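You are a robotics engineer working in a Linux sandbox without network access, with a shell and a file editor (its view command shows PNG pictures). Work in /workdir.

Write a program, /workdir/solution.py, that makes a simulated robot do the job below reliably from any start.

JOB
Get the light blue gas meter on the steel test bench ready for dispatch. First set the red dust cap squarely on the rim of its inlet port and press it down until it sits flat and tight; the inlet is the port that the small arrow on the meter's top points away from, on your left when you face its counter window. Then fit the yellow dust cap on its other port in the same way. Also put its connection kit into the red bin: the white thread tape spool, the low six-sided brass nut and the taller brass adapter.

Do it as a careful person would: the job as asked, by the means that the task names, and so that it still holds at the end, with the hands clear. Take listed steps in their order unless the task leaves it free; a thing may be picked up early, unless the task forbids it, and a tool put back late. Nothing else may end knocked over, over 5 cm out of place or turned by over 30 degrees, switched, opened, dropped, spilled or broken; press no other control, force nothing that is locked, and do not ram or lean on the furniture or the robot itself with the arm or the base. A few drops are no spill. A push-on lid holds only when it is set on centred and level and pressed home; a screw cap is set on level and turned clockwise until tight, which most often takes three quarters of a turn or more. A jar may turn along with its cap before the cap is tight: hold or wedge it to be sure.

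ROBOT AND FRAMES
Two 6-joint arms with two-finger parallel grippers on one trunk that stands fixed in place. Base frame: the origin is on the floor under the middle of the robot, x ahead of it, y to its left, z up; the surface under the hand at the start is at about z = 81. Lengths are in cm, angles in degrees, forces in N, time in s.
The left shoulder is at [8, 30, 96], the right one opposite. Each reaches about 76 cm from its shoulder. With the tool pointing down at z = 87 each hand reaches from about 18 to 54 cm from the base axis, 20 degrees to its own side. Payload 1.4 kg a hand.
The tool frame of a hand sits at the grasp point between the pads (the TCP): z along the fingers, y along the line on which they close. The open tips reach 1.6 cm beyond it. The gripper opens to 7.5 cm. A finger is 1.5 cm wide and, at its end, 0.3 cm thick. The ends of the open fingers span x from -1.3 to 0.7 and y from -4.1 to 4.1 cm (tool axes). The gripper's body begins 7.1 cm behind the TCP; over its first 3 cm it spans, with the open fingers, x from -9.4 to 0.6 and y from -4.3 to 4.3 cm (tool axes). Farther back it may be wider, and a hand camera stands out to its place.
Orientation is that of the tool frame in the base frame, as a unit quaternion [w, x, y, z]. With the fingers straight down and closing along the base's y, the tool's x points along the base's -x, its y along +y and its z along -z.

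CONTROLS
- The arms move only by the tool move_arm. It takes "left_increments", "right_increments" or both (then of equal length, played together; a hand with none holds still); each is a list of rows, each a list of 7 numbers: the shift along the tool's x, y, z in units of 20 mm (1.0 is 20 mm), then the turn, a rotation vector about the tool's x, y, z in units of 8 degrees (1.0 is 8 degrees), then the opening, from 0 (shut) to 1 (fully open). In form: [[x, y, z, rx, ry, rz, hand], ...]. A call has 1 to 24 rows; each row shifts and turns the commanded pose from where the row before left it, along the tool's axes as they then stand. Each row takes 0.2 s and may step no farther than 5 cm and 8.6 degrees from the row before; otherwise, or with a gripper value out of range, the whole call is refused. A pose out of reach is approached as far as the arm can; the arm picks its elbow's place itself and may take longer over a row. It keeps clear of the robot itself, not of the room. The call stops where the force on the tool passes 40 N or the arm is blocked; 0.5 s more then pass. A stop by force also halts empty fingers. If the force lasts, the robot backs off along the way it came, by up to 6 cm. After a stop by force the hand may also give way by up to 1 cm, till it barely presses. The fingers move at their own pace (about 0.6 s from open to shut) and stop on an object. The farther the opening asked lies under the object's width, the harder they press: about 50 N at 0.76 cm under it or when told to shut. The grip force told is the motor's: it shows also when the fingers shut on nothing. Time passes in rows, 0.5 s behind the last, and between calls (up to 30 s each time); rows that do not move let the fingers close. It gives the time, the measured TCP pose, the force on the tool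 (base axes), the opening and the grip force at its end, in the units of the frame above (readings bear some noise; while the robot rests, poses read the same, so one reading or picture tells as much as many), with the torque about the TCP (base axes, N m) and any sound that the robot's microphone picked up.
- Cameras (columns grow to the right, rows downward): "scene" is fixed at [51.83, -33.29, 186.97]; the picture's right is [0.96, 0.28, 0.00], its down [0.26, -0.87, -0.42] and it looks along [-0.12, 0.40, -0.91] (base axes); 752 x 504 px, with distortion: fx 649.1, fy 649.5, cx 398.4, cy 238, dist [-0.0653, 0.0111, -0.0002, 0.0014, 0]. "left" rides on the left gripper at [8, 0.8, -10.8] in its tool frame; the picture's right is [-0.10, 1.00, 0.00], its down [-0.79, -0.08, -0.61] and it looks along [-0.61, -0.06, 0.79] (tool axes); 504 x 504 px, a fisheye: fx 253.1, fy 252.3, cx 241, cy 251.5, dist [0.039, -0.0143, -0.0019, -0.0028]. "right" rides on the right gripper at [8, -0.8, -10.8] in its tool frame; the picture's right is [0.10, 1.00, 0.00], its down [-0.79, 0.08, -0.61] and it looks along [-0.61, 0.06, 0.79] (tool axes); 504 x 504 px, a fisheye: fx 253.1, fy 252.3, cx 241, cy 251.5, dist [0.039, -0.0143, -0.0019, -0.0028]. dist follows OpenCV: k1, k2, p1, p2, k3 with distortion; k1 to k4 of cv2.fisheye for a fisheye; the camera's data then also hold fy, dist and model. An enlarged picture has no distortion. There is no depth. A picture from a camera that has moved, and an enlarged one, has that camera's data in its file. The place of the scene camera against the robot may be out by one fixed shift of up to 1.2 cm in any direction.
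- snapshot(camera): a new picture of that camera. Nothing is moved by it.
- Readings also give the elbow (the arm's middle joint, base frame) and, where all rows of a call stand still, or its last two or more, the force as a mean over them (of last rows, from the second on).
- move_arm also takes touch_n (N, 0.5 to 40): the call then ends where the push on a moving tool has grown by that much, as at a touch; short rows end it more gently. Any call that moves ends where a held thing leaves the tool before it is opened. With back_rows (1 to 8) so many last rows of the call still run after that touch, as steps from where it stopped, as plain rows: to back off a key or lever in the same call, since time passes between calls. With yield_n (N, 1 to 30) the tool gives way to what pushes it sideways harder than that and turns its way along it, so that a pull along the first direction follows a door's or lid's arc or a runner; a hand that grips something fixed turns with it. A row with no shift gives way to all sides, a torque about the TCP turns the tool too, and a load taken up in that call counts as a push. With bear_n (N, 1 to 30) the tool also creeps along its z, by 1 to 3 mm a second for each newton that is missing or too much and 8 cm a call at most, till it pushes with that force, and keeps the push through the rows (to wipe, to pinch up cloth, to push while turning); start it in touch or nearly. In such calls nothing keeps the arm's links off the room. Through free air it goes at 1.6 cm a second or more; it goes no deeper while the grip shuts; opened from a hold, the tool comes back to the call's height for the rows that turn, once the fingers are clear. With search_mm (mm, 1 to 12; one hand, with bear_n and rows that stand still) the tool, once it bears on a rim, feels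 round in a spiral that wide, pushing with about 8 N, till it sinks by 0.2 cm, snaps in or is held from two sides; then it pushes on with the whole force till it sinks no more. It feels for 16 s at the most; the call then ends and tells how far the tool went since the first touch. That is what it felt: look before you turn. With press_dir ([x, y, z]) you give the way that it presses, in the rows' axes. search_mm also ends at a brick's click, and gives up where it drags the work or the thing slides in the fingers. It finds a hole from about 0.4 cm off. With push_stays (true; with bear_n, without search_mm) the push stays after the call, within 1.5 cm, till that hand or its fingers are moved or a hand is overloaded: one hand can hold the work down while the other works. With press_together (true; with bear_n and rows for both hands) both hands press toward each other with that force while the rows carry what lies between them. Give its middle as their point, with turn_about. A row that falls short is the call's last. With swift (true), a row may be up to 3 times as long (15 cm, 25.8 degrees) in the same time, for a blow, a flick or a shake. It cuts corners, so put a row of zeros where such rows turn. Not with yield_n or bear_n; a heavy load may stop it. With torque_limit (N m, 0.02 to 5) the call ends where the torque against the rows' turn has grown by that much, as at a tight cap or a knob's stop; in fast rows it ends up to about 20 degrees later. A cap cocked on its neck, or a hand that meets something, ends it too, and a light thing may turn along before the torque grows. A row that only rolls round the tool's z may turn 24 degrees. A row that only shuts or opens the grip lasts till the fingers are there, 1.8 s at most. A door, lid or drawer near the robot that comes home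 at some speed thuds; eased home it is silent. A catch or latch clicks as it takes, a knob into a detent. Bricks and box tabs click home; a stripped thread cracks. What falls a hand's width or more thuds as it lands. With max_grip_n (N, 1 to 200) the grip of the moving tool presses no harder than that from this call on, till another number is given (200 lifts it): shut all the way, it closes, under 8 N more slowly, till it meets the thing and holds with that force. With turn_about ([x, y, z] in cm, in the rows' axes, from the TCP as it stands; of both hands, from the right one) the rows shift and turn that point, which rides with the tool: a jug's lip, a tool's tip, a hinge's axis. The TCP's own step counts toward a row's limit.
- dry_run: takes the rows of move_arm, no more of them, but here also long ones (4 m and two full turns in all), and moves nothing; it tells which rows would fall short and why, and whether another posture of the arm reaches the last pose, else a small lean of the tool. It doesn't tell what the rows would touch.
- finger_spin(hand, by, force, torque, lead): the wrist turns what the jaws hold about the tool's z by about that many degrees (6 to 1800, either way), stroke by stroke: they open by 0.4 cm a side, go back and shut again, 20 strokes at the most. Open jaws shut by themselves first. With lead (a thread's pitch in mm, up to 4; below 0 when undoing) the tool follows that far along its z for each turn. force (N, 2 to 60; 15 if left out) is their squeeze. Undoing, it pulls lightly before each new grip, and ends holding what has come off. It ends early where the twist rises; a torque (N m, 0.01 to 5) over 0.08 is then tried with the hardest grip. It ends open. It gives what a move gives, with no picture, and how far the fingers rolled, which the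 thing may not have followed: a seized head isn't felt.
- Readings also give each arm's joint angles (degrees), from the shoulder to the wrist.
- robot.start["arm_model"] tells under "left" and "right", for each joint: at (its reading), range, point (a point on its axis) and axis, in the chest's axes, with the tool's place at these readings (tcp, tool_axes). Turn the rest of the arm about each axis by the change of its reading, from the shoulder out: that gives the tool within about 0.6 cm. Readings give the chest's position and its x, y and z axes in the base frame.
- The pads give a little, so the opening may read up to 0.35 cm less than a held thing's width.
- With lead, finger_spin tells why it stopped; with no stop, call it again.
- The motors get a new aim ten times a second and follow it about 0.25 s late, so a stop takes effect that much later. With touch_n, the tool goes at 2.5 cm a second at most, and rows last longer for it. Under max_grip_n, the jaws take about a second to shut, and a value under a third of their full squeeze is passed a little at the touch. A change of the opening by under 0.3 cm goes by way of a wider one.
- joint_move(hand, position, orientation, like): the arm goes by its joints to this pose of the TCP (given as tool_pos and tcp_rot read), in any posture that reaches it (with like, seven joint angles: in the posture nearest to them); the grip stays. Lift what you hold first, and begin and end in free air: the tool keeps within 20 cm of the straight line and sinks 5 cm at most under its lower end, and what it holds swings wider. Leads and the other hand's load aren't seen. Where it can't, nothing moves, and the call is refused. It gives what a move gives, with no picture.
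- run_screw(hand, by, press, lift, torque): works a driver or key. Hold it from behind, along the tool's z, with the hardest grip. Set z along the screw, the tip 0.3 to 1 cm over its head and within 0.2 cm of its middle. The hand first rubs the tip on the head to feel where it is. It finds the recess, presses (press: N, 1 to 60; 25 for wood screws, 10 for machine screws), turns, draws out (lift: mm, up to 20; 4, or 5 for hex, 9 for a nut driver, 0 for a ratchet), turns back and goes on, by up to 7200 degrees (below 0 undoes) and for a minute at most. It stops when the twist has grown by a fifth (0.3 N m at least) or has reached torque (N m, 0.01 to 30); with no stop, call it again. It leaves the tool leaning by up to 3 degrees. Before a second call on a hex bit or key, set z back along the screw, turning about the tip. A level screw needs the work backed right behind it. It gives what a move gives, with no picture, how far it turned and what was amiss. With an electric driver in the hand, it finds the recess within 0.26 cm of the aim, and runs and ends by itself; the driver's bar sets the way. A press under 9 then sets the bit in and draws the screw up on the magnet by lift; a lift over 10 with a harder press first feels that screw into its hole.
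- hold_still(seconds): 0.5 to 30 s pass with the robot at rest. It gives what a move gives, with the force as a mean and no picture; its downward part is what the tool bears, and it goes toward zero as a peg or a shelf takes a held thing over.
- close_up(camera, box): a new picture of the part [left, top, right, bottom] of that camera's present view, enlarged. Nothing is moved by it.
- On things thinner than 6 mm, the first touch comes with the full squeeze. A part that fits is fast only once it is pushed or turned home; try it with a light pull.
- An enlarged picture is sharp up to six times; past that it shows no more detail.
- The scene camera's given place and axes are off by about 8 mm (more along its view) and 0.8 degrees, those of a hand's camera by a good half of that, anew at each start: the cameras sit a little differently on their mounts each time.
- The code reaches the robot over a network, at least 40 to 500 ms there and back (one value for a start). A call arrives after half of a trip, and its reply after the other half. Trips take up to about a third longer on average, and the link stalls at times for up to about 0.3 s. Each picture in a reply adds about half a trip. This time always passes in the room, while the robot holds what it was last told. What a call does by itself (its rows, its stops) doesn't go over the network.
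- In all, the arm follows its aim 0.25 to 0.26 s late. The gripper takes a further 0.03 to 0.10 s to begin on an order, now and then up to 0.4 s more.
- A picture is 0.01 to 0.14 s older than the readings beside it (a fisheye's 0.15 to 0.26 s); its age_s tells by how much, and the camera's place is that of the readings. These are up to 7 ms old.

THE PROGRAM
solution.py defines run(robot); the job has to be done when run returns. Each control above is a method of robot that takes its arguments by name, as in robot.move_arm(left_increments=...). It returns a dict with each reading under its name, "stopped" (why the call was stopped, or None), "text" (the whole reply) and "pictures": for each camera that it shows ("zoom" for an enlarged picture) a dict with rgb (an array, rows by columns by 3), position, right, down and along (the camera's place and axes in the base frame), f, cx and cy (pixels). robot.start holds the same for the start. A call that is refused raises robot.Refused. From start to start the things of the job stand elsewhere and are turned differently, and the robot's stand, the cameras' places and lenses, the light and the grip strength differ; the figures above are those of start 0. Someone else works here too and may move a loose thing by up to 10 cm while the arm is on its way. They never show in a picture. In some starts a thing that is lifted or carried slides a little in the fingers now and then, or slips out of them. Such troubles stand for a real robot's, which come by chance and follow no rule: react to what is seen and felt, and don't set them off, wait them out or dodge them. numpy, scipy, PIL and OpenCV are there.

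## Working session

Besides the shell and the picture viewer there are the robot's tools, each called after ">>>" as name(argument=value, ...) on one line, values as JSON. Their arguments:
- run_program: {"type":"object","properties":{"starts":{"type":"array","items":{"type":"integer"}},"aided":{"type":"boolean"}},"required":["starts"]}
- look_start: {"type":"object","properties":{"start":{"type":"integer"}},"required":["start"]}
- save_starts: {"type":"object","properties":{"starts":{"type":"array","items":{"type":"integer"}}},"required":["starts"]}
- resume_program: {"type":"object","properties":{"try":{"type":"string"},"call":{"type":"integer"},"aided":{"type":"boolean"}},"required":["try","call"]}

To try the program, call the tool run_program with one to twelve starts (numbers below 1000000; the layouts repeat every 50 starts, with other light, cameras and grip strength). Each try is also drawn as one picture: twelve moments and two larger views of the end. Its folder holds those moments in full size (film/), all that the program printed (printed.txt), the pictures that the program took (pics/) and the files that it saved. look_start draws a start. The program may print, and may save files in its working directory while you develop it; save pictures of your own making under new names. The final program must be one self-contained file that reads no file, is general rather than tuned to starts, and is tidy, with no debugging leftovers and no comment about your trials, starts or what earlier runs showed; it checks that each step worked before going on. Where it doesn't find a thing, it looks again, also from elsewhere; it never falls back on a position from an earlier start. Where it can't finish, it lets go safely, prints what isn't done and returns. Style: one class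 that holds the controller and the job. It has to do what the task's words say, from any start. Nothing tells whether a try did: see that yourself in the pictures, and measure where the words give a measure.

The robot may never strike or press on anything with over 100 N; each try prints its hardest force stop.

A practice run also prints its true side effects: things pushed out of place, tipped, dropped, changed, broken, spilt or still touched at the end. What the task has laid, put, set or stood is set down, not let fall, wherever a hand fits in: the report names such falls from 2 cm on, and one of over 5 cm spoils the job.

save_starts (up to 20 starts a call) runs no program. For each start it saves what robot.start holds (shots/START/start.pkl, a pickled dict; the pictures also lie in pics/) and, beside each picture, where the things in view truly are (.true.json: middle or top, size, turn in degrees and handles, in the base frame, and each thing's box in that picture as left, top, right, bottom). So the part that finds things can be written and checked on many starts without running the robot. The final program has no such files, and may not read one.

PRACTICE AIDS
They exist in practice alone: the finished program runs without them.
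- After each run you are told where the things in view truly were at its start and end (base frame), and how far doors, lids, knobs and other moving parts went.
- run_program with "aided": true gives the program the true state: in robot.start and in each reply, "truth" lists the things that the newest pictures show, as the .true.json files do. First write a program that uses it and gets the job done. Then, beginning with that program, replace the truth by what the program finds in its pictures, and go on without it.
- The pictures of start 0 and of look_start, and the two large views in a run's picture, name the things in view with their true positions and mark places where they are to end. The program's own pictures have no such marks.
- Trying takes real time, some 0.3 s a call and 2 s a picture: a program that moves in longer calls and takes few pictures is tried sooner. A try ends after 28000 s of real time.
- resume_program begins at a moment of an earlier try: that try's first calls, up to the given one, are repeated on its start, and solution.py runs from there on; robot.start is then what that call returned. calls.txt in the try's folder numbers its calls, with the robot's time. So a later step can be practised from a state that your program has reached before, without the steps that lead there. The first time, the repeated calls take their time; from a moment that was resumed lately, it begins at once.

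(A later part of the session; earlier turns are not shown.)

```bash
cd /workdir && grep -h "seated" runs/025_*/log.txt | cut -c1-140; for s in 50 51 52 53 54 55 56 57 58 60 66 68; do echo -n "$s: "; awk '/== seat/{n=0;f=1} f&&/ port hand/{n++} /seated/{printf "%d ", n-1; f=0} /heard: /{printf "%s ", $2}' runs/025_start$s/log.txt; echo; done; grep -v "skew" runs/025_start52/log.txt | sed -n '/== fit_cap red/,/== fit_cap yel/p' | cut -c1-190 | head -170
```

```text
[65 93] seated red cap off [ 0.05  0.17 -1.23] axis [ 0. -0.  1.]
[115 176] seated yellow cap off [ 0.03  0.13 -1.19] axis [-0.02 -0.01  1.  ]
[66 89] seated red cap off [-0.    0.02 -1.23] axis [0.01 0.   1.  ]
[112 170] seated yellow cap off [-0.01  0.1  -1.17] axis [0.   0.01 1.  ]
[244 432] seated red cap off [ 0.04  0.16 -1.21] axis [ 0.   -0.02  1.  ]
[295 511] seated yellow cap off [-0.09  0.15 -1.23] axis [-0.01 -0.    1.  ]
[95 142] seated red cap off [-0.05 -0.18 -1.3 ] axis [0.01 0.   1.  ]
[146 223] seated yellow cap off [ 0.05  0.18 -1.36] axis [-0.01  0.    1.  ]
[84 123] seated red cap off [ 0.13  0.1  -1.23] axis [0. 0. 1.]
[129 199] seated yellow cap off [ 0.06 -0.12 -1.28] axis [-0.01 -0.    1.  ]
[93 145] seated red cap off [ 0.06  0.04 -1.12] axis [ 0. -0.  1.]
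[144 226] seated yellow cap off [ 0.07 -0.07 -1.13] axis [-0.02 -0.01  1.  ]
[94 151] seated red cap off [ 0.1  -0.08 -1.34] axis [0.01 0.01 1.  ]
[145 238] seated yellow cap off [ 0.14 -0.11 -1.25] axis [-0.    0.01  1.  ]
[108 172] seated red cap off [ 0.2  -0.34 -1.24] axis [0. 0. 1.]
[153 253] seated yellow cap off [ 0.05 -0.12 -1.17] axis [0.01 0.   1.  ]
[68 99] seated red cap off [ 0.12  0.01 -1.38] axis [0.01 0.   1.  ]
[119 187] seated yellow cap off [ 0.12  0.17 -1.32] axis [-0.    0.01  1.  ]
[89 141] seated red cap off [ 0.1  -0.18 -1.3 ] axis [-0.01  0.01  1.  ]
[130 216] seated yellow cap off [ 0.02  0.18 -1.28] axis [-0. -0.  1.]
[71 128] seated red cap off [ 0.06 -0.01 -1.3 ] axis [0.01 0.   1.  ]
[120 228] seated yellow cap off [-0.05  0.1  -1.3 ] axis [0.01 0.   1.  ]
[95 169] seated red cap off [ 0.05  0.08 -1.32] axis [ 0.01 -0.    1.  ]
[141 255] seated yellow cap off [ 0.14 -0.05 -1.25] axis [-0.  0.  1.]
50: 1 snap 1 snap 
51: 1 snap 1 snap 
52: 2 snap 1 snap 
53: 1 snap 1 snap 
54: 2 snap 1 snap 
55: 1 snap 1 snap 
56: 1 snap 1 snap 
57: 1 snap 1 snap 
58: 1 snap 1 snap 
60: 1 snap 1 snap 
66: 1 snap 1 snap 
68: 1 snap 1 snap 
[27 18] == fit_cap red cap inlet
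[27 18] == locate meter right
[29 39] travel r at [ 53.8  -5.7 120.6] tilt 63 hd 26 op 7.48
[30 39]   fit#12 meter hand [ 62.7  -2.7 103.7] y180 ln [ 3. -1.] sup 0.77 err [ 0.5 -1.4 -1.8] ty-179 tt0
[30 39]      arrow 0.42
[30 39] == locate red cap
[32 47] travel r at [ 47.7 -26.8  91.2] tilt 26 hd 3 op 7.48
[33 47]   fit#13 yellow cap hand [ 50.6 -32.7  81. ] y-0 ln [ 3. -0.] sup 0.84 err [-0.4 -0.7 -0. ] ty-90 tt0
[34 47]   fit#14 red cap hand [ 52.6 -26.1  80.6] y-0 ln [ 1. -0.] sup 0.83 err [-0.4 -0.1 -0.4] ty-90 tt0
[35 47] edge 44.97497883458925
[35 47] == fetch_cap right red cap right
[35 47] == pick right red cap
[35 47]   best red cap score 2.00 [ 52.44 -26.21  82.5 ] [0. 0. 1.]
[36 54] travel r at [ 52.5 -26.4  88.9] tilt 11 hd 40 op 6.91
[37 54]   fit#16 red cap hand [ 52.6 -25.9  81. ] y0 ln [-1. -2.] sup 0.88 err [-0.4  0.1  0. ] ty-90 tt0
[37 54]   best red cap score 2.00 [ 52.55 -26.1   82.93] [0. 0. 1.]
[39 58]   creep 2 r at [ 52.6 -26.2  85.8] tilt 10 hd 40 op 6.91 miss [-0.   -0.12 -0.11] lead [-0.   0.9  0.1  0.2 -0.3  0.1]
[43 61]   creep 4 r at [ 52.5 -26.1  82.9] tilt 10 hd 40 op 6.91 miss [-0.05  0.02 -0.07] lead [-0.2 -0.7  0.1 -0.4  0.1 -0.3]
[44 63] fingers r at [ 52.8 -26.1  83. ] tilt 10 hd 40 op 4.16
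[45 65]   creep 1 r at [ 53.  -26.1  88.5] tilt 10 hd 40 op 4.16 miss [ 0.15 -0.06 -0.51] lead [-0.1 -1.1 -0.2  0.7  0.1 -0.2]
[45 65]   best bench score 2.12 [ 49.89 -39.93  82.55] [0. 0. 1.]
[46 67] travel r at [ 50.3 -39.6  91. ] tilt 11 hd 39 op 4.16
[46 67] == put right
[47 68]   creep 1 r at [ 49.7 -39.9  91.4] tilt 10 hd 39 op 4.16 miss [-0.17  0.04 -0.18] lead [-0.3 -0.8 -0.7  0.9  0.5 -0.3]
[49 71]   creep 2 r at [ 50.  -39.8  85.7] tilt 10 hd 39 op 4.16 miss [0.09 0.12 0.14] lead [-0.1  0.2  1.3 -0.2  0.1 -0. ]
[52 74]   creep 3 r at [ 49.8 -40.   82.7] tilt 10 hd 39 op 4.16 miss [-0.12 -0.09  0.49] lead [-0.2  2.1  1.4 -2.3  0.  -0.3]
[54 77] fingers r at [ 49.8 -39.9  82.8] tilt 10 hd 39 op 5.07
[55 79]   creep 1 r at [ 49.6 -40.   92.1] tilt 10 hd 38 op 5.07 miss [-0.24 -0.11 -0.45] lead [-0.2 -0.7 -0.6  0.8  0.  -0.5]
[55 79] == locate red cap right
[56 84] travel r at [ 45.9 -38.2  92.4] tilt 26 hd -12 op 5.07
[57 84]   fit#17 yellow cap hand [ 50.3 -32.1  80.7] y-0 ln [ 1. -0.] sup 0.88 err [-0.7 -0.1 -0.3] ty-90 tt0
[58 84]   fit#18 red cap hand [ 49.6 -39.8  80.8] y-0 ln [ 1. -0.] sup 0.88 err [-0.5  0.1 -0.2] ty-91 tt0
[58 84] == pick right red cap
[58 84]   best red cap score 1.59 [ 48.91 -40.07  81.76] [0. 0. 1.]
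[60 92] travel r at [ 49.4 -40.   91. ] tilt 85 hd 25 op 6.87
[61 92]   fit#19 red cap hand [ 51.3 -39.6  79.6] y0 ln [-2. -1.] sup 0.86 err [ 1.2  0.3 -1.4] ty-91 tt0
[61 92]   best red cap score 0.89 [ 50.69 -40.23  80.55] [0. 0. 1.]
[62 95] travel r at [ 50.7 -40.1  89.6] tilt 85 hd 25 op 6.87
[63 95]   fit#20 red cap hand [ 51.5 -39.7  79.5] y-0 ln [ 0. -0.] sup 0.88 err [ 1.4  0.2 -1.5] ty-91 tt0
[63 95]   best red cap score 0.89 [ 50.8  -40.03  80.53] [0. 0. 1.]
[64 98]   creep 1 r at [ 50.7 -40.1  83.6] tilt 85 hd 25 op 6.87 miss [-0.06 -0.05  0.12] lead [ 0.1  0.  -0.2  0.5  0.4 -0.6]
[70 103]   creep 6 r at [ 50.8 -40.   80.5] tilt 85 hd 25 op 6.87 miss [-0.01  0.08  0.01] lead [-0.2  0.4 -0.   0.3 -0.3 -0.3]
[71 105] fingers r at [ 50.8 -39.9  80.5] tilt 85 hd 25 op 4.2
[72 107]   creep 1 r at [ 51.  -39.9  86.6] tilt 85 hd 25 op 4.2 miss [ 0.22 -0.04  0.09] lead [-0.2 -1.2  0.8  1.  -0.2 -0.4]
[72 107] == seat right inlet
[72 107] == locate meter right
[75 122] travel r at [ 54.8  -6.3 115.7] tilt 63 hd 27 op 4.2
[76 122]   fit#21 meter hand [ 63.   -1.2 104.1] y-177 ln [2. 1.] sup 0.76 err [ 0.7  0.1 -1.4] ty-179 tt0
[76 122]      arrow 0.31
[77 122]   fit#22 red cap hand [ 54.8  -6.2 114.4] y22 ln [  9. -19.] sup 0.83 err [ 0.3 -0.4 -0.2] ty-88 tt21
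[77 122]   grip [1.02 0.06 0.76] [-0.99 -0.02 -0.15]
[77 122]   best inlet score 0.45 [ 68.88  -1.12 109.15] [-0.23 -0.19  1.  ]
[78 128] travel r at [ 68.   -1.5 112.4] tilt 84 hd 44 op 4.2
[79 128]   fit#23 port hand [ 70.   -1.  104.2] y-177 ln [ 1. -0.] sup 0.68 err [ 1.2  0.2 -1.3] ty-179 tt0
[81 131]   creep 2 r at [ 69.2  -1.7 111.8] tilt 84 hd 45 op 4.2 miss [0.05 0.03 0.06] lead [-0.3 -1.4  2.3 -1.9 -0.7 -0. ]
[82 131]   fit#24 red cap hand [ 69.6  -1.2 110.7] y40 ln [-0. -0.] sup 0.78 err [ 1.5  0.2 -1.2] ty-71 tt1
[82 131]   grip [0.98 0.08 0.81] [-0.99 -0.02 -0.15]
[83 131]   fit#25 port hand [ 70.1  -0.8 104.3] y-177 ln [-0.  0.] sup 0.63 err [ 1.4  0.4 -1.2] ty-179 tt0
[88 140]   creep 5 r at [ 69.   -2.  109.3] tilt 92 hd 44 op 4.2 miss [ 0.04 -0.12 -0.1 ] lead [-0.2  0.5  0.5 -1.2 -0.1  0.3]
[90 142]   creep 2 r at [ 69.   -2.  108.4] tilt 92 hd 44 op 4.2 miss [-0.02 -0.12  0.26] lead [-0.2  1.2  0.4 -0.8 -0.5  0. ]
[92 144]   creep 2 r at [ 69.7  -1.1 108.6] tilt 93 hd 45 op 4.2 miss [-0.05  0.08  0.57] lead [ 0.2  1.3  0.3 -0.4  0.4  0.3]
[94 146]   creep 2 r at [ 69.8  -1.3 108.3] tilt 85 hd 45 op 4.2 miss [ 0.02 -0.08  0.25] lead [-0.   0.8  0.7 -0.3  0.8 -0.5]
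[97 149]   creep 3 r at [ 69.7  -1.2 107.5] tilt 85 hd 45 op 4.2 miss [-0.13  0.12 -0.02] lead [ 0.1  1.   1.1 -0.8  0.5 -0.1]
[98 149]   fit#26 red cap hand [ 69.1  -1.5 107.3] y41 ln [ 15. -18.] sup 0.08 err [ 0.3 -0.5 -0.5] ty-71 tt0
red cap: the red cap does not sit properly in the fingers
[98 149] == get_clear
[99 152]   creep 1 r at [ 69.   -2.3 111.6] tilt 83 hd 44 op 4.2 miss [ 0.67  0.04 -1.89] lead [-0.4 -2.6  2.3 -1.9 -1.   0.1]
[99 152]   best bench score 0.96 [ 53.34 -40.16  80.62] [0. 0. 1.]
[102 166] travel r at [ 53.3 -40.6  90.8] tilt 85 hd 14 op 4.2
[102 166] == put right
[104 168]   creep 2 r at [ 53.4 -40.1  89.7] tilt 84 hd 15 op 4.2 miss [0.05 0.05 0.04] lead [ 0.2 -0.8 -0.2 -0.2 -0.   0.5]
[106 171]   creep 2 r at [ 53.5 -40.2  83.8] tilt 84 hd 14 op 4.2 miss [ 0.15 -0.04  0.15] lead [ 0.1  0.3 -0.8  0.3  0.2  0.4]
[109 174]   creep 3 r at [ 53.5 -40.   80.4] tilt 85 hd 15 op 4.2 miss [0.12 0.17 0.12] lead [ 0.1  0.   0.2  1.  -0.2  0.2]
[111 177] fingers r at [ 53.4 -40.1  80.4] tilt 85 hd 15 op 5.07
[112 180]   creep 1 r at [ 53.1 -40.   90.2] tilt 83 hd 15 op 5.07 miss [-0.24  0.19 -0.37] lead [-0.  -1.1 -0.2  0.8  0.3 -0.1]
[112 180] == fit_cap red cap inlet
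[112 180] == locate meter right
[114 190] travel r at [ 55.4  -5.2 115.6] tilt 62 hd 27 op 5.07
[115 190]   fit#27 meter hand [ 62.5  -1.7 104.2] y-179 ln [2. 0.] sup 0.78 err [ 0.7  0.1 -1.4] ty179 tt0
[115 190]      arrow 0.37
[115 190] == locate red cap
[116 196] travel r at [ 49.9 -39.   91.4] tilt 26 hd -11 op 5.07
[117 196]   fit#28 yellow cap hand [ 50.3 -31.8  81. ] y-0 ln [-1.  0.] sup 0.83 err [-0.7  0.2 -0. ] ty-90 tt0
[118 196]   fit#29 red cap hand [ 52.5 -39.6  80.8] y-0 ln [ 0. -0.] sup 0.85 err [-0.3  0.3 -0.2] ty-101 tt0
[118 196] == fetch_cap right red cap right
[118 196] == pick right red cap
[118 196]   best red cap score 1.85 [ 51.74 -39.88  81.94] [0. 0. 1.]
[120 205] travel r at [ 51.8 -39.6  88.6] tilt 77 hd 20 op 6.89
[121 205]   fit#30 red cap hand [ 53.8 -39.7  79.5] y0 ln [-1. -1.] sup 0.89 err [ 1.   0.2 -1.5] ty-101 tt0
[121 205]   best red cap score 1.86 [ 53.16 -40.07  80.67] [0. 0. 1.]
[122 207] travel r at [ 52.8 -39.9  87.7] tilt 77 hd 20 op 6.89
[123 207]   fit#31 red cap hand [ 53.9 -39.6  79.5] y-0 ln [ 0. -1.] sup 0.86 err [ 1.1  0.3 -1.5] ty-101 tt0
[123 207]   best red cap score 1.86 [ 53.2  -39.9   80.68] [0. 0. 1.]
[126 211]   creep 3 r at [ 53.2 -39.8  83.7] tilt 78 hd 20 op 6.89 miss [-0.05  0.09  0.02] lead [ 0.2 -0.9  0.2  0.  -0.1  0.3]
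[131 216]   creep 5 r at [ 53.2 -39.8  80.7] tilt 78 hd 20 op 6.89 miss [-0.02  0.11  0.  ] lead [ 0.1 -0.9 -0.3 -0.  -0.2 -0.1]
[132 217] fingers r at [ 53.2 -39.8  80.7] tilt 78 hd 20 op 4.2
[133 219]   creep 1 r at [ 53.4 -39.7  86.9] tilt 78 hd 20 op 4.18 miss [0.14 0.08 0.15] lead [-0.1 -1.   0.1  0.6 -0.2 -0.1]
[133 219] == seat right inlet
[133 219] == locate meter right
[135 230] travel r at [ 50.9  -7.4 114.5] tilt 54 hd 27 op 4.2
[136 230]   fit#32 meter hand [ 62.5  -1.4 104.6] y-178 ln [0. 1.] sup 0.77 err [ 0.6  0.4 -1. ] ty179 tt0
[136 230]      arrow 0.42
[137 230]   fit#33 red cap hand [ 51.   -7.3 113. ] y22 ln [ 10. -20.] sup 0.77 err [ 0.1 -0.5  0.1] ty-93 tt24
[137 230]   grip [1.01 0.11 1.02] [-0.96 -0.03 -0.28]
[137 230]   best inlet score -1.61 [ 68.25  -1.46 109.64] [-0.78 -0.45  1.  ]
[138 236] travel r at [ 66.3  -2.  112.4] tilt 77 hd 35 op 4.18
[139 236]   fit#34 port hand [ 69.6  -1.7 104.3] y-178 ln [0. 1.] sup 0.50 err [ 1.2  0.2 -1.3] ty179 tt0
red cap: a pose is out of reach
[139 236] == get_clear
[140 240]   creep 1 r at [ 61.7  -4.8 118.2] tilt 77 hd 35 op 4.18 miss [ 0.1  -0.09 -0.23] lead [-0.4 -0.2 -1.2  0.9 -0.4 -0.3]
[140 240]   best bench score 1.06 [ 53.28 -40.    81.14] [0. 0. 1.]
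[142 249] travel r at [ 53.1 -40.   89.6] tilt 76 hd 0 op 4.18
[142 249] == put right
[143 250]   creep 1 r at [ 53.2 -40.   90. ] tilt 76 hd -0 op 4.18 miss [-0.06  0.02 -0.17] lead [ 0.4 -0.6 -0.6 -0.3  0.6  0.3]
[144 252]   creep 1 r at [ 53.3 -40.   84.2] tilt 77 hd -0 op 4.16 miss [ 0.   -0.01  0.06] lead [ 0.1  0.7 -0.2 -0.5  0.3  0.2]
[147 255]   creep 3 r at [ 53.4 -39.9  81. ] tilt 77 hd -0 op 4.15 miss [0.13 0.11 0.16] lead [ 0.1 -0.6 -0.   0.3 -0.1  0. ]
[149 258] fingers r at [ 53.4 -39.9  81. ] tilt 77 hd 0 op 5.06
[150 261]   creep 1 r at [ 53.2 -40.   91.1] tilt 77 hd -0 op 5.06 miss [-0.05 -0.01 -0.07] lead [-0.2 -0.8 -0.8  1.3  0.   0.4]
[150 261] == fit_cap red cap inlet
[150 261] == locate meter right
[152 270] travel r at [ 54.7  -5.9 115.8] tilt 63 hd 27 op 5.06
[153 270]   fit#35 meter hand [ 62.5  -1.5 104.2] y-178 ln [1. 0.] sup 0.80 err [ 0.6  0.3 -1.3] ty179 tt0
[153 270]      arrow 0.36
[153 270] == locate red cap
[154 276] travel r at [ 49.7 -38.7  91.7] tilt 27 hd -11 op 5.06
[155 276]   fit#36 yellow cap hand [ 50.3 -31.7  81. ] y-0 ln [-1.  0.] sup 0.84 err [-0.7  0.3 -0. ] ty-90 tt0
[156 276]   fit#37 red cap hand [ 52.8 -40.   80.8] y-0 ln [ 0. -0.] sup 0.89 err [-0.3  0.4 -0.2] ty-122 tt0
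[156 276] == fetch_cap right red cap right
[156 276] == pick right red cap
[156 276]   best red cap score 1.88 [ 52.04 -40.23  81.95] [0. 0. 1.]
[158 284] travel r at [ 52.1 -40.2  88.8] tilt 77 hd 15 op 6.88
[159 284]   fit#38 red cap hand [ 54.1 -40.2  79.5] y0 ln [-0. -1.] sup 0.85 err [ 1.   0.2 -1.5] ty-122 tt0
[159 284]   best red cap score 1.88 [ 53.4  -40.44  80.67] [0. 0. 1.]
[160 287] travel r at [ 53.2 -40.4  87.8] tilt 77 hd 16 op 6.88
[161 287]   fit#39 red cap hand [ 54.2 -40.1  79.4] y-0 ln [ 0. -0.] sup 0.83 err [ 1.1  0.3 -1.6] ty-122 tt0
[161 287]   best red cap score 1.88 [ 53.47 -40.26  80.63] [0. 0. 1.]
[162 290]   creep 1 r at [ 53.6 -40.3  83.9] tilt 78 hd 15 op 6.88 miss [0.12 0.   0.3 ] lead [ 0.2  0.8 -0.2 -0.6  0.7  0.3]
[164 292]   creep 2 r at [ 53.5 -40.2  80.7] tilt 78 hd 15 op 6.88 miss [0.01 0.1  0.11] lead [ 0.2  0.9 -0.8 -0.3  0.  -0.1]
[165 294] fingers r at [ 53.6 -40.2  80.8] tilt 78 hd 15 op 4.14
[166 296]   creep 1 r at [ 53.9 -40.2  87. ] tilt 78 hd 15 op 4.14 miss [0.25 0.01 0.18] lead [ 0.  -0.5 -0.1  0.4 -0.1 -0. ]
[166 296] == seat right inlet
[166 296] == locate meter right
[168 307] travel r at [ 50.6  -7.3 114.7] tilt 54 hd 27 op 4.14
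[169 307]   fit#40 meter hand [ 62.4  -1.4 104.5] y-179 ln [0. 1.] sup 0.76 err [ 0.6  0.4 -1. ] ty179 tt0
[169 307]      arrow 0.40
[170 307]   fit#41 red cap hand [ 50.5  -7.3 113.1] y23 ln [ 10. -20.] sup 0.79 err [ 0.2 -0.5  0.1] ty-107 tt24
[170 307]   grip [1.25 0.09 0.91] [-0.96 -0.04 -0.28]
red cap: there is no room for the hand at the inlet
[170 307] == get_clear
[171 312]   creep 1 r at [ 45.3  -9.8 121.7] tilt 55 hd 28 op 4.14 miss [-0.34 -0.26  1.01] lead [ 0.2 -1.4  3.7 -2.   0.1  0.3]
[171 312]   best bench score 1.06 [ 53.45 -39.99  81.32] [0. 0. 1.]
[173 323] travel r at [ 53.4 -40.   90.1] tilt 76 hd -1 op 4.14
[173 323] == put right
[173 323]   creep 0 r at [ 53.4 -40.   90.1] tilt 76 hd -1 op 4.14 miss [-0.07  0.   -0.23] lead [-0.1 -0.   0.2 -0.9 -0.3 -0. ]
[174 326]   creep 1 r at [ 53.5 -40.   84.4] tilt 77 hd -0 op 4.14 miss [0.05 0.01 0.08] lead [-0.1  1.3  0.3 -1.2 -0.2  0. ]
[176 328]   creep 2 r at [ 53.5 -39.9  81.1] tilt 77 hd -0 op 4.14 miss [0.06 0.12 0.04] lead [ 0.1  1.  -0.5 -0.4  0.1  0.2]
[178 330] fingers r at [ 53.4 -40.   81. ] tilt 77 hd -0 op 5.05
[179 333]   creep 1 r at [ 53.6 -40.   91.5] tilt 77 hd -0 op 5.05 miss [ 0.2  -0.05  0.16] lead [ 0.1 -0.4 -0.2  0.2 -0.1 -0.4]
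[179 333] == fit_cap red cap inlet
[179 333] == locate meter right
[181 342] travel r at [ 54.   -5.9 115.9] tilt 62 hd 27 op 5.05
[182 342]   fit#42 meter hand [ 62.5  -1.5 104.3] y-178 ln [1. 0.] sup 0.77 err [ 0.7  0.3 -1.3] ty179 tt0
[182 342]      arrow 0.41
[182 342] == locate red cap
[183 349] travel r at [ 50. -39.  92.] tilt 27 hd -12 op 5.05
[184 349]   fit#43 yellow cap hand [ 50.3 -31.8  80.9] y-0 ln [-1.  0.] sup 0.83 err [-0.7  0.2 -0.1] ty-90 tt0
[185 349]   fit#44 red cap hand [ 52.9 -39.8  80.7] y0 ln [-0. -0.] sup 0.88 err [-0.3  0.4 -0.3] ty-137 tt0
[185 349] == fetch_cap right red cap right
[185 349] == pick right red cap
[185 349]   best red cap score 1.85 [ 52.11 -40.05  81.93] [0. 0. 1.]
```

```bash
cd /workdir && grep -v "skew" runs/025_start57/log.txt | sed -n '/== fit_cap red/,/== seat/p' | cut -c1-190 | head -70; echo ......; grep -v "skew" runs/025_start57/log.txt | sed -n '/== stow adapter/,$p' | cut -c1-190 | head -110
```

```text
[32 19] == fit_cap red cap inlet
[32 19] == locate meter right
[34 45] travel r at [ 53.5 -12.8 118.7] tilt 55 hd 19 op 7.49
[35 45]   fit#17 meter hand [ 60.7  -9.7 107.9] y-87 ln [-1.  0.] sup 0.84 err [0.6 0.8 2.3] ty-90 tt0
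[35 45]      arrow 0.45
[35 45] == locate red cap
[36 51] travel r at [ 42.  -26.  104.6] tilt 26 hd 5 op 7.49
[37 51]   fit#18 yellow cap hand [ 52.7 -31.9  83.3] y0 ln [1. 5.] sup 0.89 err [1.7 0.1 2.3] ty-90 tt0
[38 51]   fit#19 red cap hand [ 52.9 -25.5  82.4] y-0 ln [-0.  1.] sup 0.85 err [-0.1  0.5  1.4] ty-90 tt0
[39 51] edge 45.07788727153715
[39 51] == fetch_cap right red cap right
[39 51] == pick right red cap
[39 51]   best red cap score 1.86 [ 52.55 -26.01  84.17] [0. 0. 1.]
[40 59] travel r at [ 52.3 -26.4  90.5] tilt 32 hd 69 op 6.92
[41 59]   fit#21 red cap hand [ 53.8 -26.8  81.8] y0 ln [3. 4.] sup 0.82 err [ 0.8 -0.8  0.8] ty-90 tt0
[41 59]   best red cap score 1.88 [ 53.28 -27.06  83.67] [0. 0. 1.]
[43 62]   creep 2 r at [ 53.4 -27.   86.5] tilt 33 hd 70 op 6.92 miss [ 0.07  0.06 -0.16] lead [-0.   0.4  0.7 -0.3  0.3  0.1]
[49 68]   creep 6 r at [ 53.9 -27.   84.6] tilt 35 hd 69 op 6.94 miss [0.64 0.07 0.96] lead [ 1.4  3.1  3.1  2.9  2.4 -0.7]
red cap: the hand does not get to the red cap
[49 68] == get_clear
[50 70] fingers r at [ 53.9 -27.   84.5] tilt 35 hd 69 op 7.53
[51 72]   creep 1 r at [ 53.7 -26.9  90. ] tilt 35 hd 69 op 7.53 miss [-0.16  0.12 -0.45] lead [ 0.2 -0.9 -0.7  0.5  0.4 -0. ]
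[51 72] == fit_cap red cap inlet
[51 72] == locate meter right
[53 80] travel r at [ 53.3 -12.3 119.3] tilt 54 hd 20 op 7.53
[54 80]   fit#22 meter hand [ 63.5 -13.2 107.5] y-88 ln [-1. -1.] sup 0.82 err [-0.3  1.2  1.9] ty-90 tt0
[54 80]      arrow 0.50
[54 80] == locate red cap
[55 86] travel r at [ 44.6 -28.4 101.8] tilt 25 hd 14 op 7.53
[56 86]   fit#23 yellow cap hand [ 51.2 -31.4  82.4] y-0 ln [-1.  2.] sup 0.92 err [0.2 0.6 1.4] ty-90 tt0
[57 86]   fit#24 red cap hand [ 52.1 -25.5  82.5] y0 ln [-0. -0.] sup 0.92 err [-0.5  0.3  1.5] ty-90 tt0
[57 86] == fetch_cap right red cap right
[57 86] == pick right red cap
[57 86]   best red cap score 1.86 [ 51.84 -26.04  84.31] [0. 0. 1.]
[58 93] travel r at [ 51.9 -25.9  90.9] tilt 40 hd 55 op 6.87
[59 93]   fit#25 red cap hand [ 53.  -26.8  82.2] y0 ln [3. 1.] sup 0.83 err [ 0.4 -1.   1.2] ty-90 tt0
[59 93]   best red cap score 1.86 [ 52.53 -27.02  84.  ] [0. 0. 1.]
[60 95] travel r at [ 52.3 -26.8  90.2] tilt 40 hd 55 op 6.87
[61 95]   fit#26 red cap hand [ 52.8 -26.7  82.1] y0 ln [1. 2.] sup 0.88 err [ 0.2 -0.9  1.1] ty-90 tt0
[61 95]   best red cap score 1.86 [ 52.32 -27.08  83.96] [0. 0. 1.]
[63 98]   creep 2 r at [ 52.4 -27.   86.9] tilt 40 hd 55 op 6.87 miss [ 0.05  0.12 -0.04] lead [ 0.   0.6  0.2  0.3  0.4 -0.3]
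[65 100]   creep 2 r at [ 52.4 -27.   84. ] tilt 40 hd 55 op 6.87 miss [ 0.03  0.04 -0.01] lead [-0.   0.7  0.4 -0.3 -0.4 -0.1]
[66 102] fingers r at [ 52.4 -27.   84. ] tilt 40 hd 55 op 4.2
[67 104]   creep 1 r at [ 52.3 -27.   89.5] tilt 40 hd 55 op 4.2 miss [-0.08  0.04 -0.47] lead [-0.  -1.  -0.4  0.4 -0.2 -0.1]
[67 104]   best bench score 2.15 [ 53.62 -39.82  84.3 ] [0. 0. 1.]
[68 108] travel r at [ 53.7 -39.5  92.7] tilt 39 hd -5 op 4.2
[68 108] == put right
[69 108]   creep 1 r at [ 53.7 -39.8  93.2] tilt 40 hd -6 op 4.2 miss [ 0.08 -0.02 -0.06] lead [-0.4 -1.2  0.7 -0.5 -0.1 -0. ]
[70 110]   creep 1 r at [ 53.5 -39.9  87.6] tilt 40 hd -5 op 4.2 miss [-0.08 -0.04  0.28] lead [-0.3  0.6  0.5 -0.6 -0.5 -0.4]
[73 114]   creep 3 r at [ 53.7 -39.8  84.4] tilt 41 hd -5 op 4.2 miss [0.08 0.05 0.42] lead [-0.1  2.1 -0.3  0.   0.3 -0.1]
[75 116] fingers r at [ 53.8 -39.7  84.7] tilt 41 hd -5 op 5.09
[76 119]   creep 1 r at [ 53.5 -39.9  94.1] tilt 40 hd -5 op 5.09 miss [-0.13 -0.08 -0.17] lead [-0.2 -1.1 -0.2  0.1  0.2 -0.2]
[76 119] == locate red cap right
[77 122] travel r at [ 50.7 -38.6  96.2] tilt 26 hd -12 op 5.09
[78 122]   fit#27 yellow cap hand [ 51.2 -31.7  82.6] y-0 ln [-1.  1.] sup 0.85 err [0.2 0.3 1.6] ty-90 tt0
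[79 122]   fit#28 red cap hand [ 55.2 -39.   82.4] y-0 ln [-2.  2.] sup 0.91 err [0.  0.2 1.4] ty-151 tt0
[79 122] == pick right red cap
[79 122]   best red cap score 1.83 [ 54.35 -39.59  83.86] [0. 0. 1.]
[80 128] travel r at [ 54.5 -39.5  90.4] tilt 60 hd 25 op 6.86
[81 128]   fit#29 red cap hand [ 54.3 -40.6  82.7] y0 ln [2. 1.] sup 0.84 err [-0.9 -1.4  1.7] ty-151 tt0
[81 128]   best red cap score 1.89 [ 53.52 -40.56  84.24] [0. 0. 1.]
[82 131]   creep 1 r at [ 53.6 -40.4  87.2] tilt 60 hd 20 op 6.86 miss [0.04 0.14 0.01] lead [-0.4  0.5  0.4 -0.4  0.1 -0.1]
[83 132]   creep 1 r at [ 53.5 -40.6  84.2] tilt 60 hd 20 op 6.86 miss [-0.02 -0.06 -0.02] lead [-0.4  0.6  0.4 -0.4  0.  -0.3]
[84 134] fingers r at [ 53.5 -40.6  84.2] tilt 60 hd 20 op 4.17
[85 137]   creep 1 r at [ 53.3 -40.6  89.8] tilt 60 hd 20 op 4.17 miss [-0.15  0.04 -0.35] lead [-0.4 -0.8 -0.9  1.1 -0.1 -0.4]
[85 137] == seat right inlet
......
[237 421] == stow adapter
[237 421] == locate bin left
[238 427] travel l at [ 57.4  11.6 102.1] tilt 33 hd -19 op 5.18
[239 427]   fit#66 bin hand [63.3 10.2 82.1] y0 ln [1. 2.] sup 0.64 err [-0.1 -0.5  1.1] ty3 tt0
[239 427]      lip 0.50
[239 427] == locate adapter
[240 432] travel l at [61.1 41.2 98.8] tilt 34 hd 12 op 5.18
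[241 432]   fit#67 adapter hand [63.9 42.8 81.8] y49 ln [-1. -0.] sup 0.81 err [-0.2  0.2  0.8] ty-40 tt0
[241 432] == pick left adapter
[241 432]   best adapter score 2.00 [63.43 42.57 86.2 ] [0. 0. 1.]
[242 437] travel l at [63.4 42.4 93. ] tilt 35 hd 10 op 4.79
[243 437]   fit#68 adapter hand [64.  42.8 81.8] y49 ln [-0. -0.] sup 0.77 err [-0.1  0.2  0.8] ty-40 tt0
[243 437]   best adapter score 2.00 [63.46 42.7  86.13] [0. 0. 1.]
[244 441]   creep 1 l at [63.4 42.7 88.8] tilt 35 hd 10 op 4.79 miss [-0.08  0.02 -0.3 ] lead [-0.2  0.6 -0.1 -0.1 -0.3 -0.4]
[246 443]   creep 2 l at [63.4 42.7 86. ] tilt 35 hd 10 op 4.79 miss [-0.03 -0.04 -0.15] lead [ 0.   1.  -0.2 -0.   0.1 -0.1]
[247 445] fingers l at [63.4 42.6 85.9] tilt 35 hd 10 op 2.14
[248 447]   creep 1 l at [63.2 42.5 91.1] tilt 34 hd 10 op 2.23 miss [-0.26 -0.12 -0.79] lead [-0.  -1.  -0.3 -0.5  0.2 -0. ]
[248 447] == locate bin left
adapter: the adapter slipped out of the fingers
[249 448] == get_clear
[250 450] fingers l at [63.7 40.8 92. ] tilt 35 hd 8 op 1.48
[251 452]   creep 1 l at [62.  41.  97.2] tilt 34 hd 9 op 1.48 miss [ 0.06  0.49 -0.78] lead [ 0.2 -0.9 -0.9  0.8  0.1 -0.1]
[251 452] == stow adapter
[251 452] == locate bin left
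[252 456] travel l at [ 57.8  12.  102.4] tilt 34 hd -19 op 1.48
[253 456]   fit#69 bin hand [63.2  9.8 82.1] y0 ln [2. 2.] sup 0.67 err [-0.2 -0.9  1.1] ty3 tt0
[253 456]      lip 0.50
[253 456] == survey adapter
[255 466] travel l at [22.9 47.1 99. ] tilt 4 hd 46 op 1.48
[257 466]   fit#70 adapter scene [ 73.4 -32.9  81.2] y44 ln [-0.  0.] sup 0.16 err [  8.9 -68.7   0.2] ty50 tt180
[257 466]      in sight 0.00
[258 466]   fit#71 adapter scene [64.8 36.1 83.6] y20 ln [-0. -0.] sup 0.54 err [0.3 0.3 2.6] ty50 tt180
[258 466]   fit#72 yellow cap scene [64.8 36.1 83.3] y0 ln [0. 0.] sup 0.36 
[258 466]   fit#73 nut scene [64.8 35.9 84. ] y20 ln [ 0. -0.] sup 0.39 err [-0.9 27.5  1.1] ty-148 tt0
[259 466]   fit#74 adapter scene [66.6  8.9 82.1] y52 ln [-0. -0.] sup 0.26 err [  2.1 -26.9   1.1] ty50 tt180
[260 466]   fit#75 adapter scene [58.4 68.5 82.6] y6 ln [ 0. -0.] sup 0.22 err [-6.1 32.7  1.6] ty50 tt180
[261 466]   fit#76 adapter scene [38.1 39.9 82.8] y30 ln [0. 0.] sup 0.16 err [-26.4   4.1   1.8] ty50 tt180
[261 466] == locate adapter
[263 482] travel l at [61.7 35.8 98.2] tilt 34 hd 7 op 1.48
[264 482]   fit#77 adapter hand [64.3 35.5 82. ] y18 ln [-0. -0.] sup 0.55 err [-0.2 -0.3  1. ] ty50 tt180
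[264 482]   fit#78 yellow cap hand [66.3 35.4 81.2] y-0 ln [ 2. -1.] sup 0.46 
[264 482]   fit#79 nut hand [65.3 35.4 81.3] y17 ln [1. 1.] sup 0.42 err [-0.4 27.  -1.6] ty-148 tt0
[264 482] == pick left adapter
[264 482]   best adapter score 2.00 [63.82 35.47 86.37] [0. 0. 1.]
[265 489] travel l at [63.7 35.8 93.2] tilt 35 hd 1 op 4.78
[266 489]   fit#80 adapter hand [64.5 35.8 81.8] y18 ln [0. 0.] sup 0.55 err [-0.   0.   0.8] ty50 tt180
[266 489]   fit#81 yellow cap hand [65.7 35.7 82.4] y0 ln [1. 2.] sup 0.41 
[266 489]   fit#82 nut hand [65.8 35.7 81.1] y16 ln [-2.  2.] sup 0.41 err [ 0.1 27.3 -1.8] ty-148 tt0
[266 489]   best adapter score 2.00 [63.91 35.83 86.23] [0. 0. 1.]
[267 493]   creep 1 l at [64.  35.8 89.1] tilt 36 hd -0 op 4.78 miss [ 0.09 -0.03 -0.09] lead [ 0.1  1.  -0.5  0.3 -0.5 -0.3]
[268 494]   creep 1 l at [64.  35.9 86.3] tilt 35 hd 0 op 4.78 miss [0.07 0.09 0.06] lead [ 0.1  0.7  0.2 -0.2 -0.3  0.1]
[269 496] fingers l at [63.9 35.9 86.2] tilt 35 hd 0 op 2.91
[270 498]   creep 1 l at [63.6 36.  91.1] tilt 33 hd 0 op 2.91 miss [-0.32  0.02 -1.06] lead [ 0.3 -1.1 -0.9  0.  -0.1 -0. ]
[270 498] == locate bin left
[271 502] travel l at [ 57.4  11.8 102.3] tilt 33 hd -19 op 2.91
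[272 502]   fit#83 bin hand [63.2 10.  82.1] y2 ln [-0.  2.] sup 0.65 err [-0.2 -0.7  1.1] ty3 tt0
[272 502]      lip 0.50
[272 502]   best bin score 0.51 [61.84 12.75 87.55] [-0.3  -0.05  1.  ]
[273 508] travel l at [58.9 12.4 98.5] tilt 35 hd 9 op 2.91
[274 508]   fit#84 bin hand [63.1  9.5 82.1] y2 ln [2. 1.] sup 0.56 err [-0.3 -1.2  1.1] ty3 tt0
[274 508]      lip 0.50
[274 508]   best bin score 0.53 [61.75 12.19 87.51] [-0.3  -0.05  1.  ]
[274 508] == put left
[275 514]   creep 1 l at [59.2 11.8 96.2] tilt 34 hd 9 op 2.91 miss [ 0.06  0.03 -0.29] lead [ 0.3  0.2  1.2 -0.8  0.5  0.5]
[276 516]   creep 1 l at [60.9 12.1 90.8] tilt 35 hd 10 op 2.91 miss [0.08 0.03 0.29] lead [-0.1  0.3  2.1 -1.6 -0.2 -0.3]
[277 518]   creep 1 l at [61.8 12.2 87.4] tilt 35 hd 10 op 2.91 miss [0.08 0.01 0.23] lead [-0.1  0.4  1.9 -1.5 -0.2 -0.3]
[279 520] fingers l at [62.1 12.1 88.1] tilt 35 hd 10 op 3.8
[280 523]   creep 1 l at [59.2 11.5 97.5] tilt 36 hd 9 op 3.8 miss [ 0.36 -0.18  0.01] lead [ 0.1 -0.3  0.1  0.9 -0.   0.3]
[280 523] == locate bin left
[281 525] travel l at [ 57.5  10.9 103.6] tilt 35 hd -19 op 3.8
[282 525]   fit#85 bin hand [63.3 10.1 82.2] y1 ln [0. 2.] sup 0.73 err [-0.1 -0.6  1.2] ty3 tt0
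[282 525]      lip 0.50
[283 525]   fit#86 adapter hand [62.4 12.4 83.1] y28 ln [ 1. -2.] sup 0.35 err [-0.2 -0.5  1.7] ty60 tt180
[285 537] travel l at [23.3 47.  98.8] tilt 4 hd 46 op 3.8
[286 537]   fit#87 adapter scene [63.  13.4 83.8] y30 ln [-0.  0.] sup 0.46 err [0.4 0.5 2.4] ty60 tt180
[286 537]   fit#88 yellow cap scene [63.4 13.7 83.9] y0 ln [-0. -0.] sup 0.34 
[286 537]   fit#89 nut scene [63.1 13.6 84.4] y30 ln [-0. -0.] sup 0.46 err [-2.6  5.2  1.5] ty-148 tt0
[286 537] == survey adapter
[288 537]   fit#90 adapter scene [63.4 13.2 82.6] y29 ln [0. 0.] sup 0.38 err [0.8 0.3 1.2] ty60 tt180
[289 537]   fit#91 adapter scene [66.7  8.5 82.4] y5 ln [ 0. -0.] sup 0.25 err [ 4.1 -4.4  1. ] ty60 tt180
[290 537]   fit#92 adapter scene [38.1 40.  82.7] y30 ln [ 0. -0.] sup 0.16 err [-24.5  27.1   1.3] ty60 tt180
[291 537]   fit#93 adapter scene [ 73.1 -32.8  81.2] y52 ln [-0.  0.] sup 0.15 err [ 10.5 -45.7  -0.2] ty60 tt180
[291 537]      in sight 0.00
[292 537]   fit#94 adapter scene [58.5 68.5 82.6] y7 ln [ 0. -0.] sup 0.23 err [-4.1 55.6  1.2] ty60 tt180
[293 551] travel l at [ 32.9  32.  104.8] tilt 17 hd 1 op 3.8
[295 551]   fit#95 adapter hand [73.1 24.6 80.7] y7 ln [-0.  0.] sup 0.31 err [10.5 11.7 -0.7] ty60 tt180
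[296 551]   fit#96 adapter hand [40.3 39.6 80.5] y29 ln [ 0. -1.] sup 0.19 err [-22.3  26.7  -0.9] ty60 tt180
[297 551]   fit#97 adapter hand [41.5 47.1 78.7] y28 ln [-0. -1.] sup 0.15 err [-21.1  34.2  -2.7] ty60 tt180
[298 551]   fit#98 adapter hand [41.1 66.9 80.6] y54 ln [ 1. -1.] sup 0.20 err [-21.5  54.   -0.8] ty60 tt180
[299 564] travel l at [ 33.8  12.  120.2] tilt 43 hd -21 op 3.8
[301 564]   fit#99 adapter hand [65.8  6.3 83.3] y-0 ln [-0.  0.] sup 0.31 err [ 3.2 -6.6  1.9] ty60 tt180
[302 564]   fit#100 adapter hand [69.9 22.5 83.7] y30 ln [ 0. -0.] sup 0.24 err [7.3 9.6 2.3] ty60 tt180
[303 564]   fit#101 adapter hand [ 39.5 -47.3  84.1] y29 ln [-0.  2.] sup 0.17 err [-23.1 -60.2   2.7] ty60 tt180
[304 564]   fit#102 adapter hand [ 40.7 -51.8  81.7] y29 ln [ 0. -0.] sup 0.14 err [-21.9 -64.7   0.3] ty60 tt180
[306 578] travel l at [ 33.9  45.9 105.6] tilt 19 hd 10 op 3.8
[308 578]   fit#103 adapter hand [71.3 25.6 80.6] y33 ln [-1. -0.] sup 0.32 err [ 8.7 12.7 -0.8] ty60 tt180
[309 578]   fit#104 adapter hand [39.3 46.4 83.7] y7 ln [-0.  0.] sup 0.11 err [-23.3  33.5   2.3] ty60 tt180
[310 578]   fit#105 adapter hand [41.3 65.7 81. ] y44 ln [ 0. -1.] sup 0.23 err [-21.3  52.8  -0.4] ty60 tt180
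[311 578]   fit#106 adapter hand [28.9 62.4 82.6] y16 ln [ 1. -1.] sup 0.22 err [-33.7  49.5   1.2] ty60 tt180
[312 578]   fit#107 adapter hand [38.7 70.3 85. ] y16 ln [-1. -2.] sup 0.20 err [-23.9  57.4   3.6] ty60 tt180
[313 590] travel l at [23.4 46.9 98.9] tilt 4 hd 45 op 3.8
[314 594] travel r at [ 32.9 -32.2 104.4] tilt 14 hd -3 op 0.7
[316 594]   fit#108 adapter hand [41.2 10.2 82. ] y30 ln [-0.  1.] sup 0.14 err [-21.4  -2.7   0.6] ty60 tt180
[317 594]   fit#109 adapter hand [40.3 -0.6 80.3] y30 ln [ 0. -1.] sup 0.12 err [-22.3 -13.5  -1.1] ty60 tt180
[318 594]   fit#110 adapter hand [ 39.1 -12.7  84.8] y30 ln [-0.  2.] sup 0.12 err [-23.5 -25.6   3.4] ty60 tt180
[319 605] travel r at [ 33.8 -12.1 119.7] tilt 40 hd 18 op 0.7
[321 605]   fit#111 adapter hand [41.3  5.1 81.8] y29 ln [-0.  1.] sup 0.12 err [-21.3  -7.8   0.4] ty60 tt180
[322 605]   fit#112 adapter hand [77.9 68.8 83. ] y54 ln [-1. -1.] sup 0.28 err [15.3 55.9  1.6] ty60 tt180
[322 605]      in sight 0.00
[323 605]   fit#113 adapter hand [51.8 66.4 83.6] y8 ln [-1.  0.] sup 0.21 err [-10.8  53.5   2.2] ty60 tt180
```

```bash
cd /workdir && grep -v "skew" runs/025_start60/log.txt | sed -n '/== stow adapter/,$p' | cut -c1-190 | head -44
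```

```text
[210 383] == stow adapter
[210 383] == locate bin left
[211 386] travel l at [ 56.2  19.  102.1] tilt 27 hd -12 op 5.17
[212 386]   fit#55 bin hand [62.2 18.2 82.5] y180 ln [-2.  2.] sup 0.75 err [-0.2 -0.4  1.5] ty-179 tt0
[212 386]      lip 0.50
[212 386] == locate adapter
[214 394] travel l at [45.  30.7 96.7] tilt 25 hd 2 op 5.17
[215 394]   fit#56 adapter hand [48.1 31.1 82.1] y23 ln [-0. -0.] sup 0.85 err [-0.1  0.1  1.1] ty-125 tt0
[215 394] == pick left adapter
[215 394]   best adapter score 2.00 [47.58 31.04 86.56] [0. 0. 1.]
[216 400] travel l at [47.9 31.  93. ] tilt 30 hd -0 op 4.79
[217 400]   fit#57 adapter hand [48.1 31.3 82.1] y23 ln [-1. -0.] sup 0.82 err [-0.1  0.3  1.1] ty-125 tt0
[217 400]   best adapter score 2.00 [47.61 31.19 86.56] [0. 0. 1.]
[218 403]   creep 1 l at [47.6 31.3 89.6] tilt 30 hd 0 op 4.79 miss [-0.    0.08  0.05] lead [-0.1  0.8  0.   0.  -0.3 -0.3]
[222 407]   creep 4 l at [47.5 31.2 86.5] tilt 30 hd -0 op 4.79 miss [-0.07  0.05 -0.1 ] lead [ 0.  -0.4 -0.6  0.2 -0.1 -0.1]
[223 408] fingers l at [47.6 31.2 86.5] tilt 30 hd -0 op 0.0
adapter: the fingers missed the adapter
[223 408] == get_clear
[224 410] fingers l at [47.6 31.2 86.6] tilt 30 hd -0 op 1.5
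[225 412]   creep 1 l at [47.6 31.2 92.5] tilt 30 hd -0 op 1.5 miss [ 0.07  0.06 -0.04] lead [ 0.1 -0.6 -0.5  0.3 -0.  -0.1]
[225 412] == stow adapter
[225 412] == locate bin left
[227 419] travel l at [ 55.8  19.1 102.1] tilt 27 hd -12 op 1.5
[228 419]   fit#58 bin hand [62.2 18.1 82.4] y180 ln [-1.  2.] sup 0.73 err [-0.2 -0.5  1.4] ty-179 tt0
[228 419]      lip 0.50
[228 419] == locate adapter
[230 426] travel l at [44.6 30.7 96.6] tilt 25 hd 1 op 1.5
[231 426]   fit#59 adapter hand [52.2 32.2 83.4] y53 ln [ 1. -1.] sup 0.37 err [-3.6 -0.3  2.4] ty-123 tt0
[233 426]   fit#60 adapter hand [55.6 32.2 82.1] y25 ln [ 0. -0.] sup 0.81 err [-0.2 -0.3  1.1] ty-123 tt0
[233 426] == pick left adapter
[233 426]   best adapter score 1.99 [55.18 32.17 86.57] [0. 0. 1.]
[234 435] travel l at [55.  32.1 92.6] tilt 30 hd 4 op 4.79
[235 435]   fit#61 adapter hand [55.7 32.7 82.1] y25 ln [-0. -0.] sup 0.84 err [-0.1  0.2  1.1] ty-123 tt0
[235 435]   best adapter score 2.00 [55.23 32.68 86.54] [0. 0. 1.]
[237 439]   creep 2 l at [55.3 32.7 89.6] tilt 30 hd 5 op 4.79 miss [0.08 0.   0.04] lead [ 0.   0.9 -0.1  0.1  0.   0.5]
[238 440]   creep 1 l at [55.3 32.7 86.6] tilt 30 hd 5 op 4.79 miss [ 0.06 -0.01  0.02] lead [ 0.2  0.7  0.3 -0.3  0.2  0.1]
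[239 442] fingers l at [55.2 32.7 86.4] tilt 30 hd 5 op 2.11
[240 444]   creep 1 l at [54.7 32.7 91.4] tilt 28 hd 4 op 2.11 miss [-0.48 -0.01 -0.95] lead [ 0.3 -1.  -1.  -0.   0.3  0.5]
[240 444] == locate bin left
[241 449] travel l at [ 55.6  19.3 101.4] tilt 26 hd -12 op 2.11
[242 449]   fit#62 bin hand [62.3 18.  82.4] y179 ln [0. 2.] sup 0.66 err [-0.1 -0.6  1.4] ty-179 tt0
[242 449]      lip 0.50
[242 449]   best bin score 0.28 [60.22 15.08 87.02] [0. 0. 1.]
[243 455] travel l at [60.2 15.2 97.5] tilt 30 hd -7 op 2.11
```

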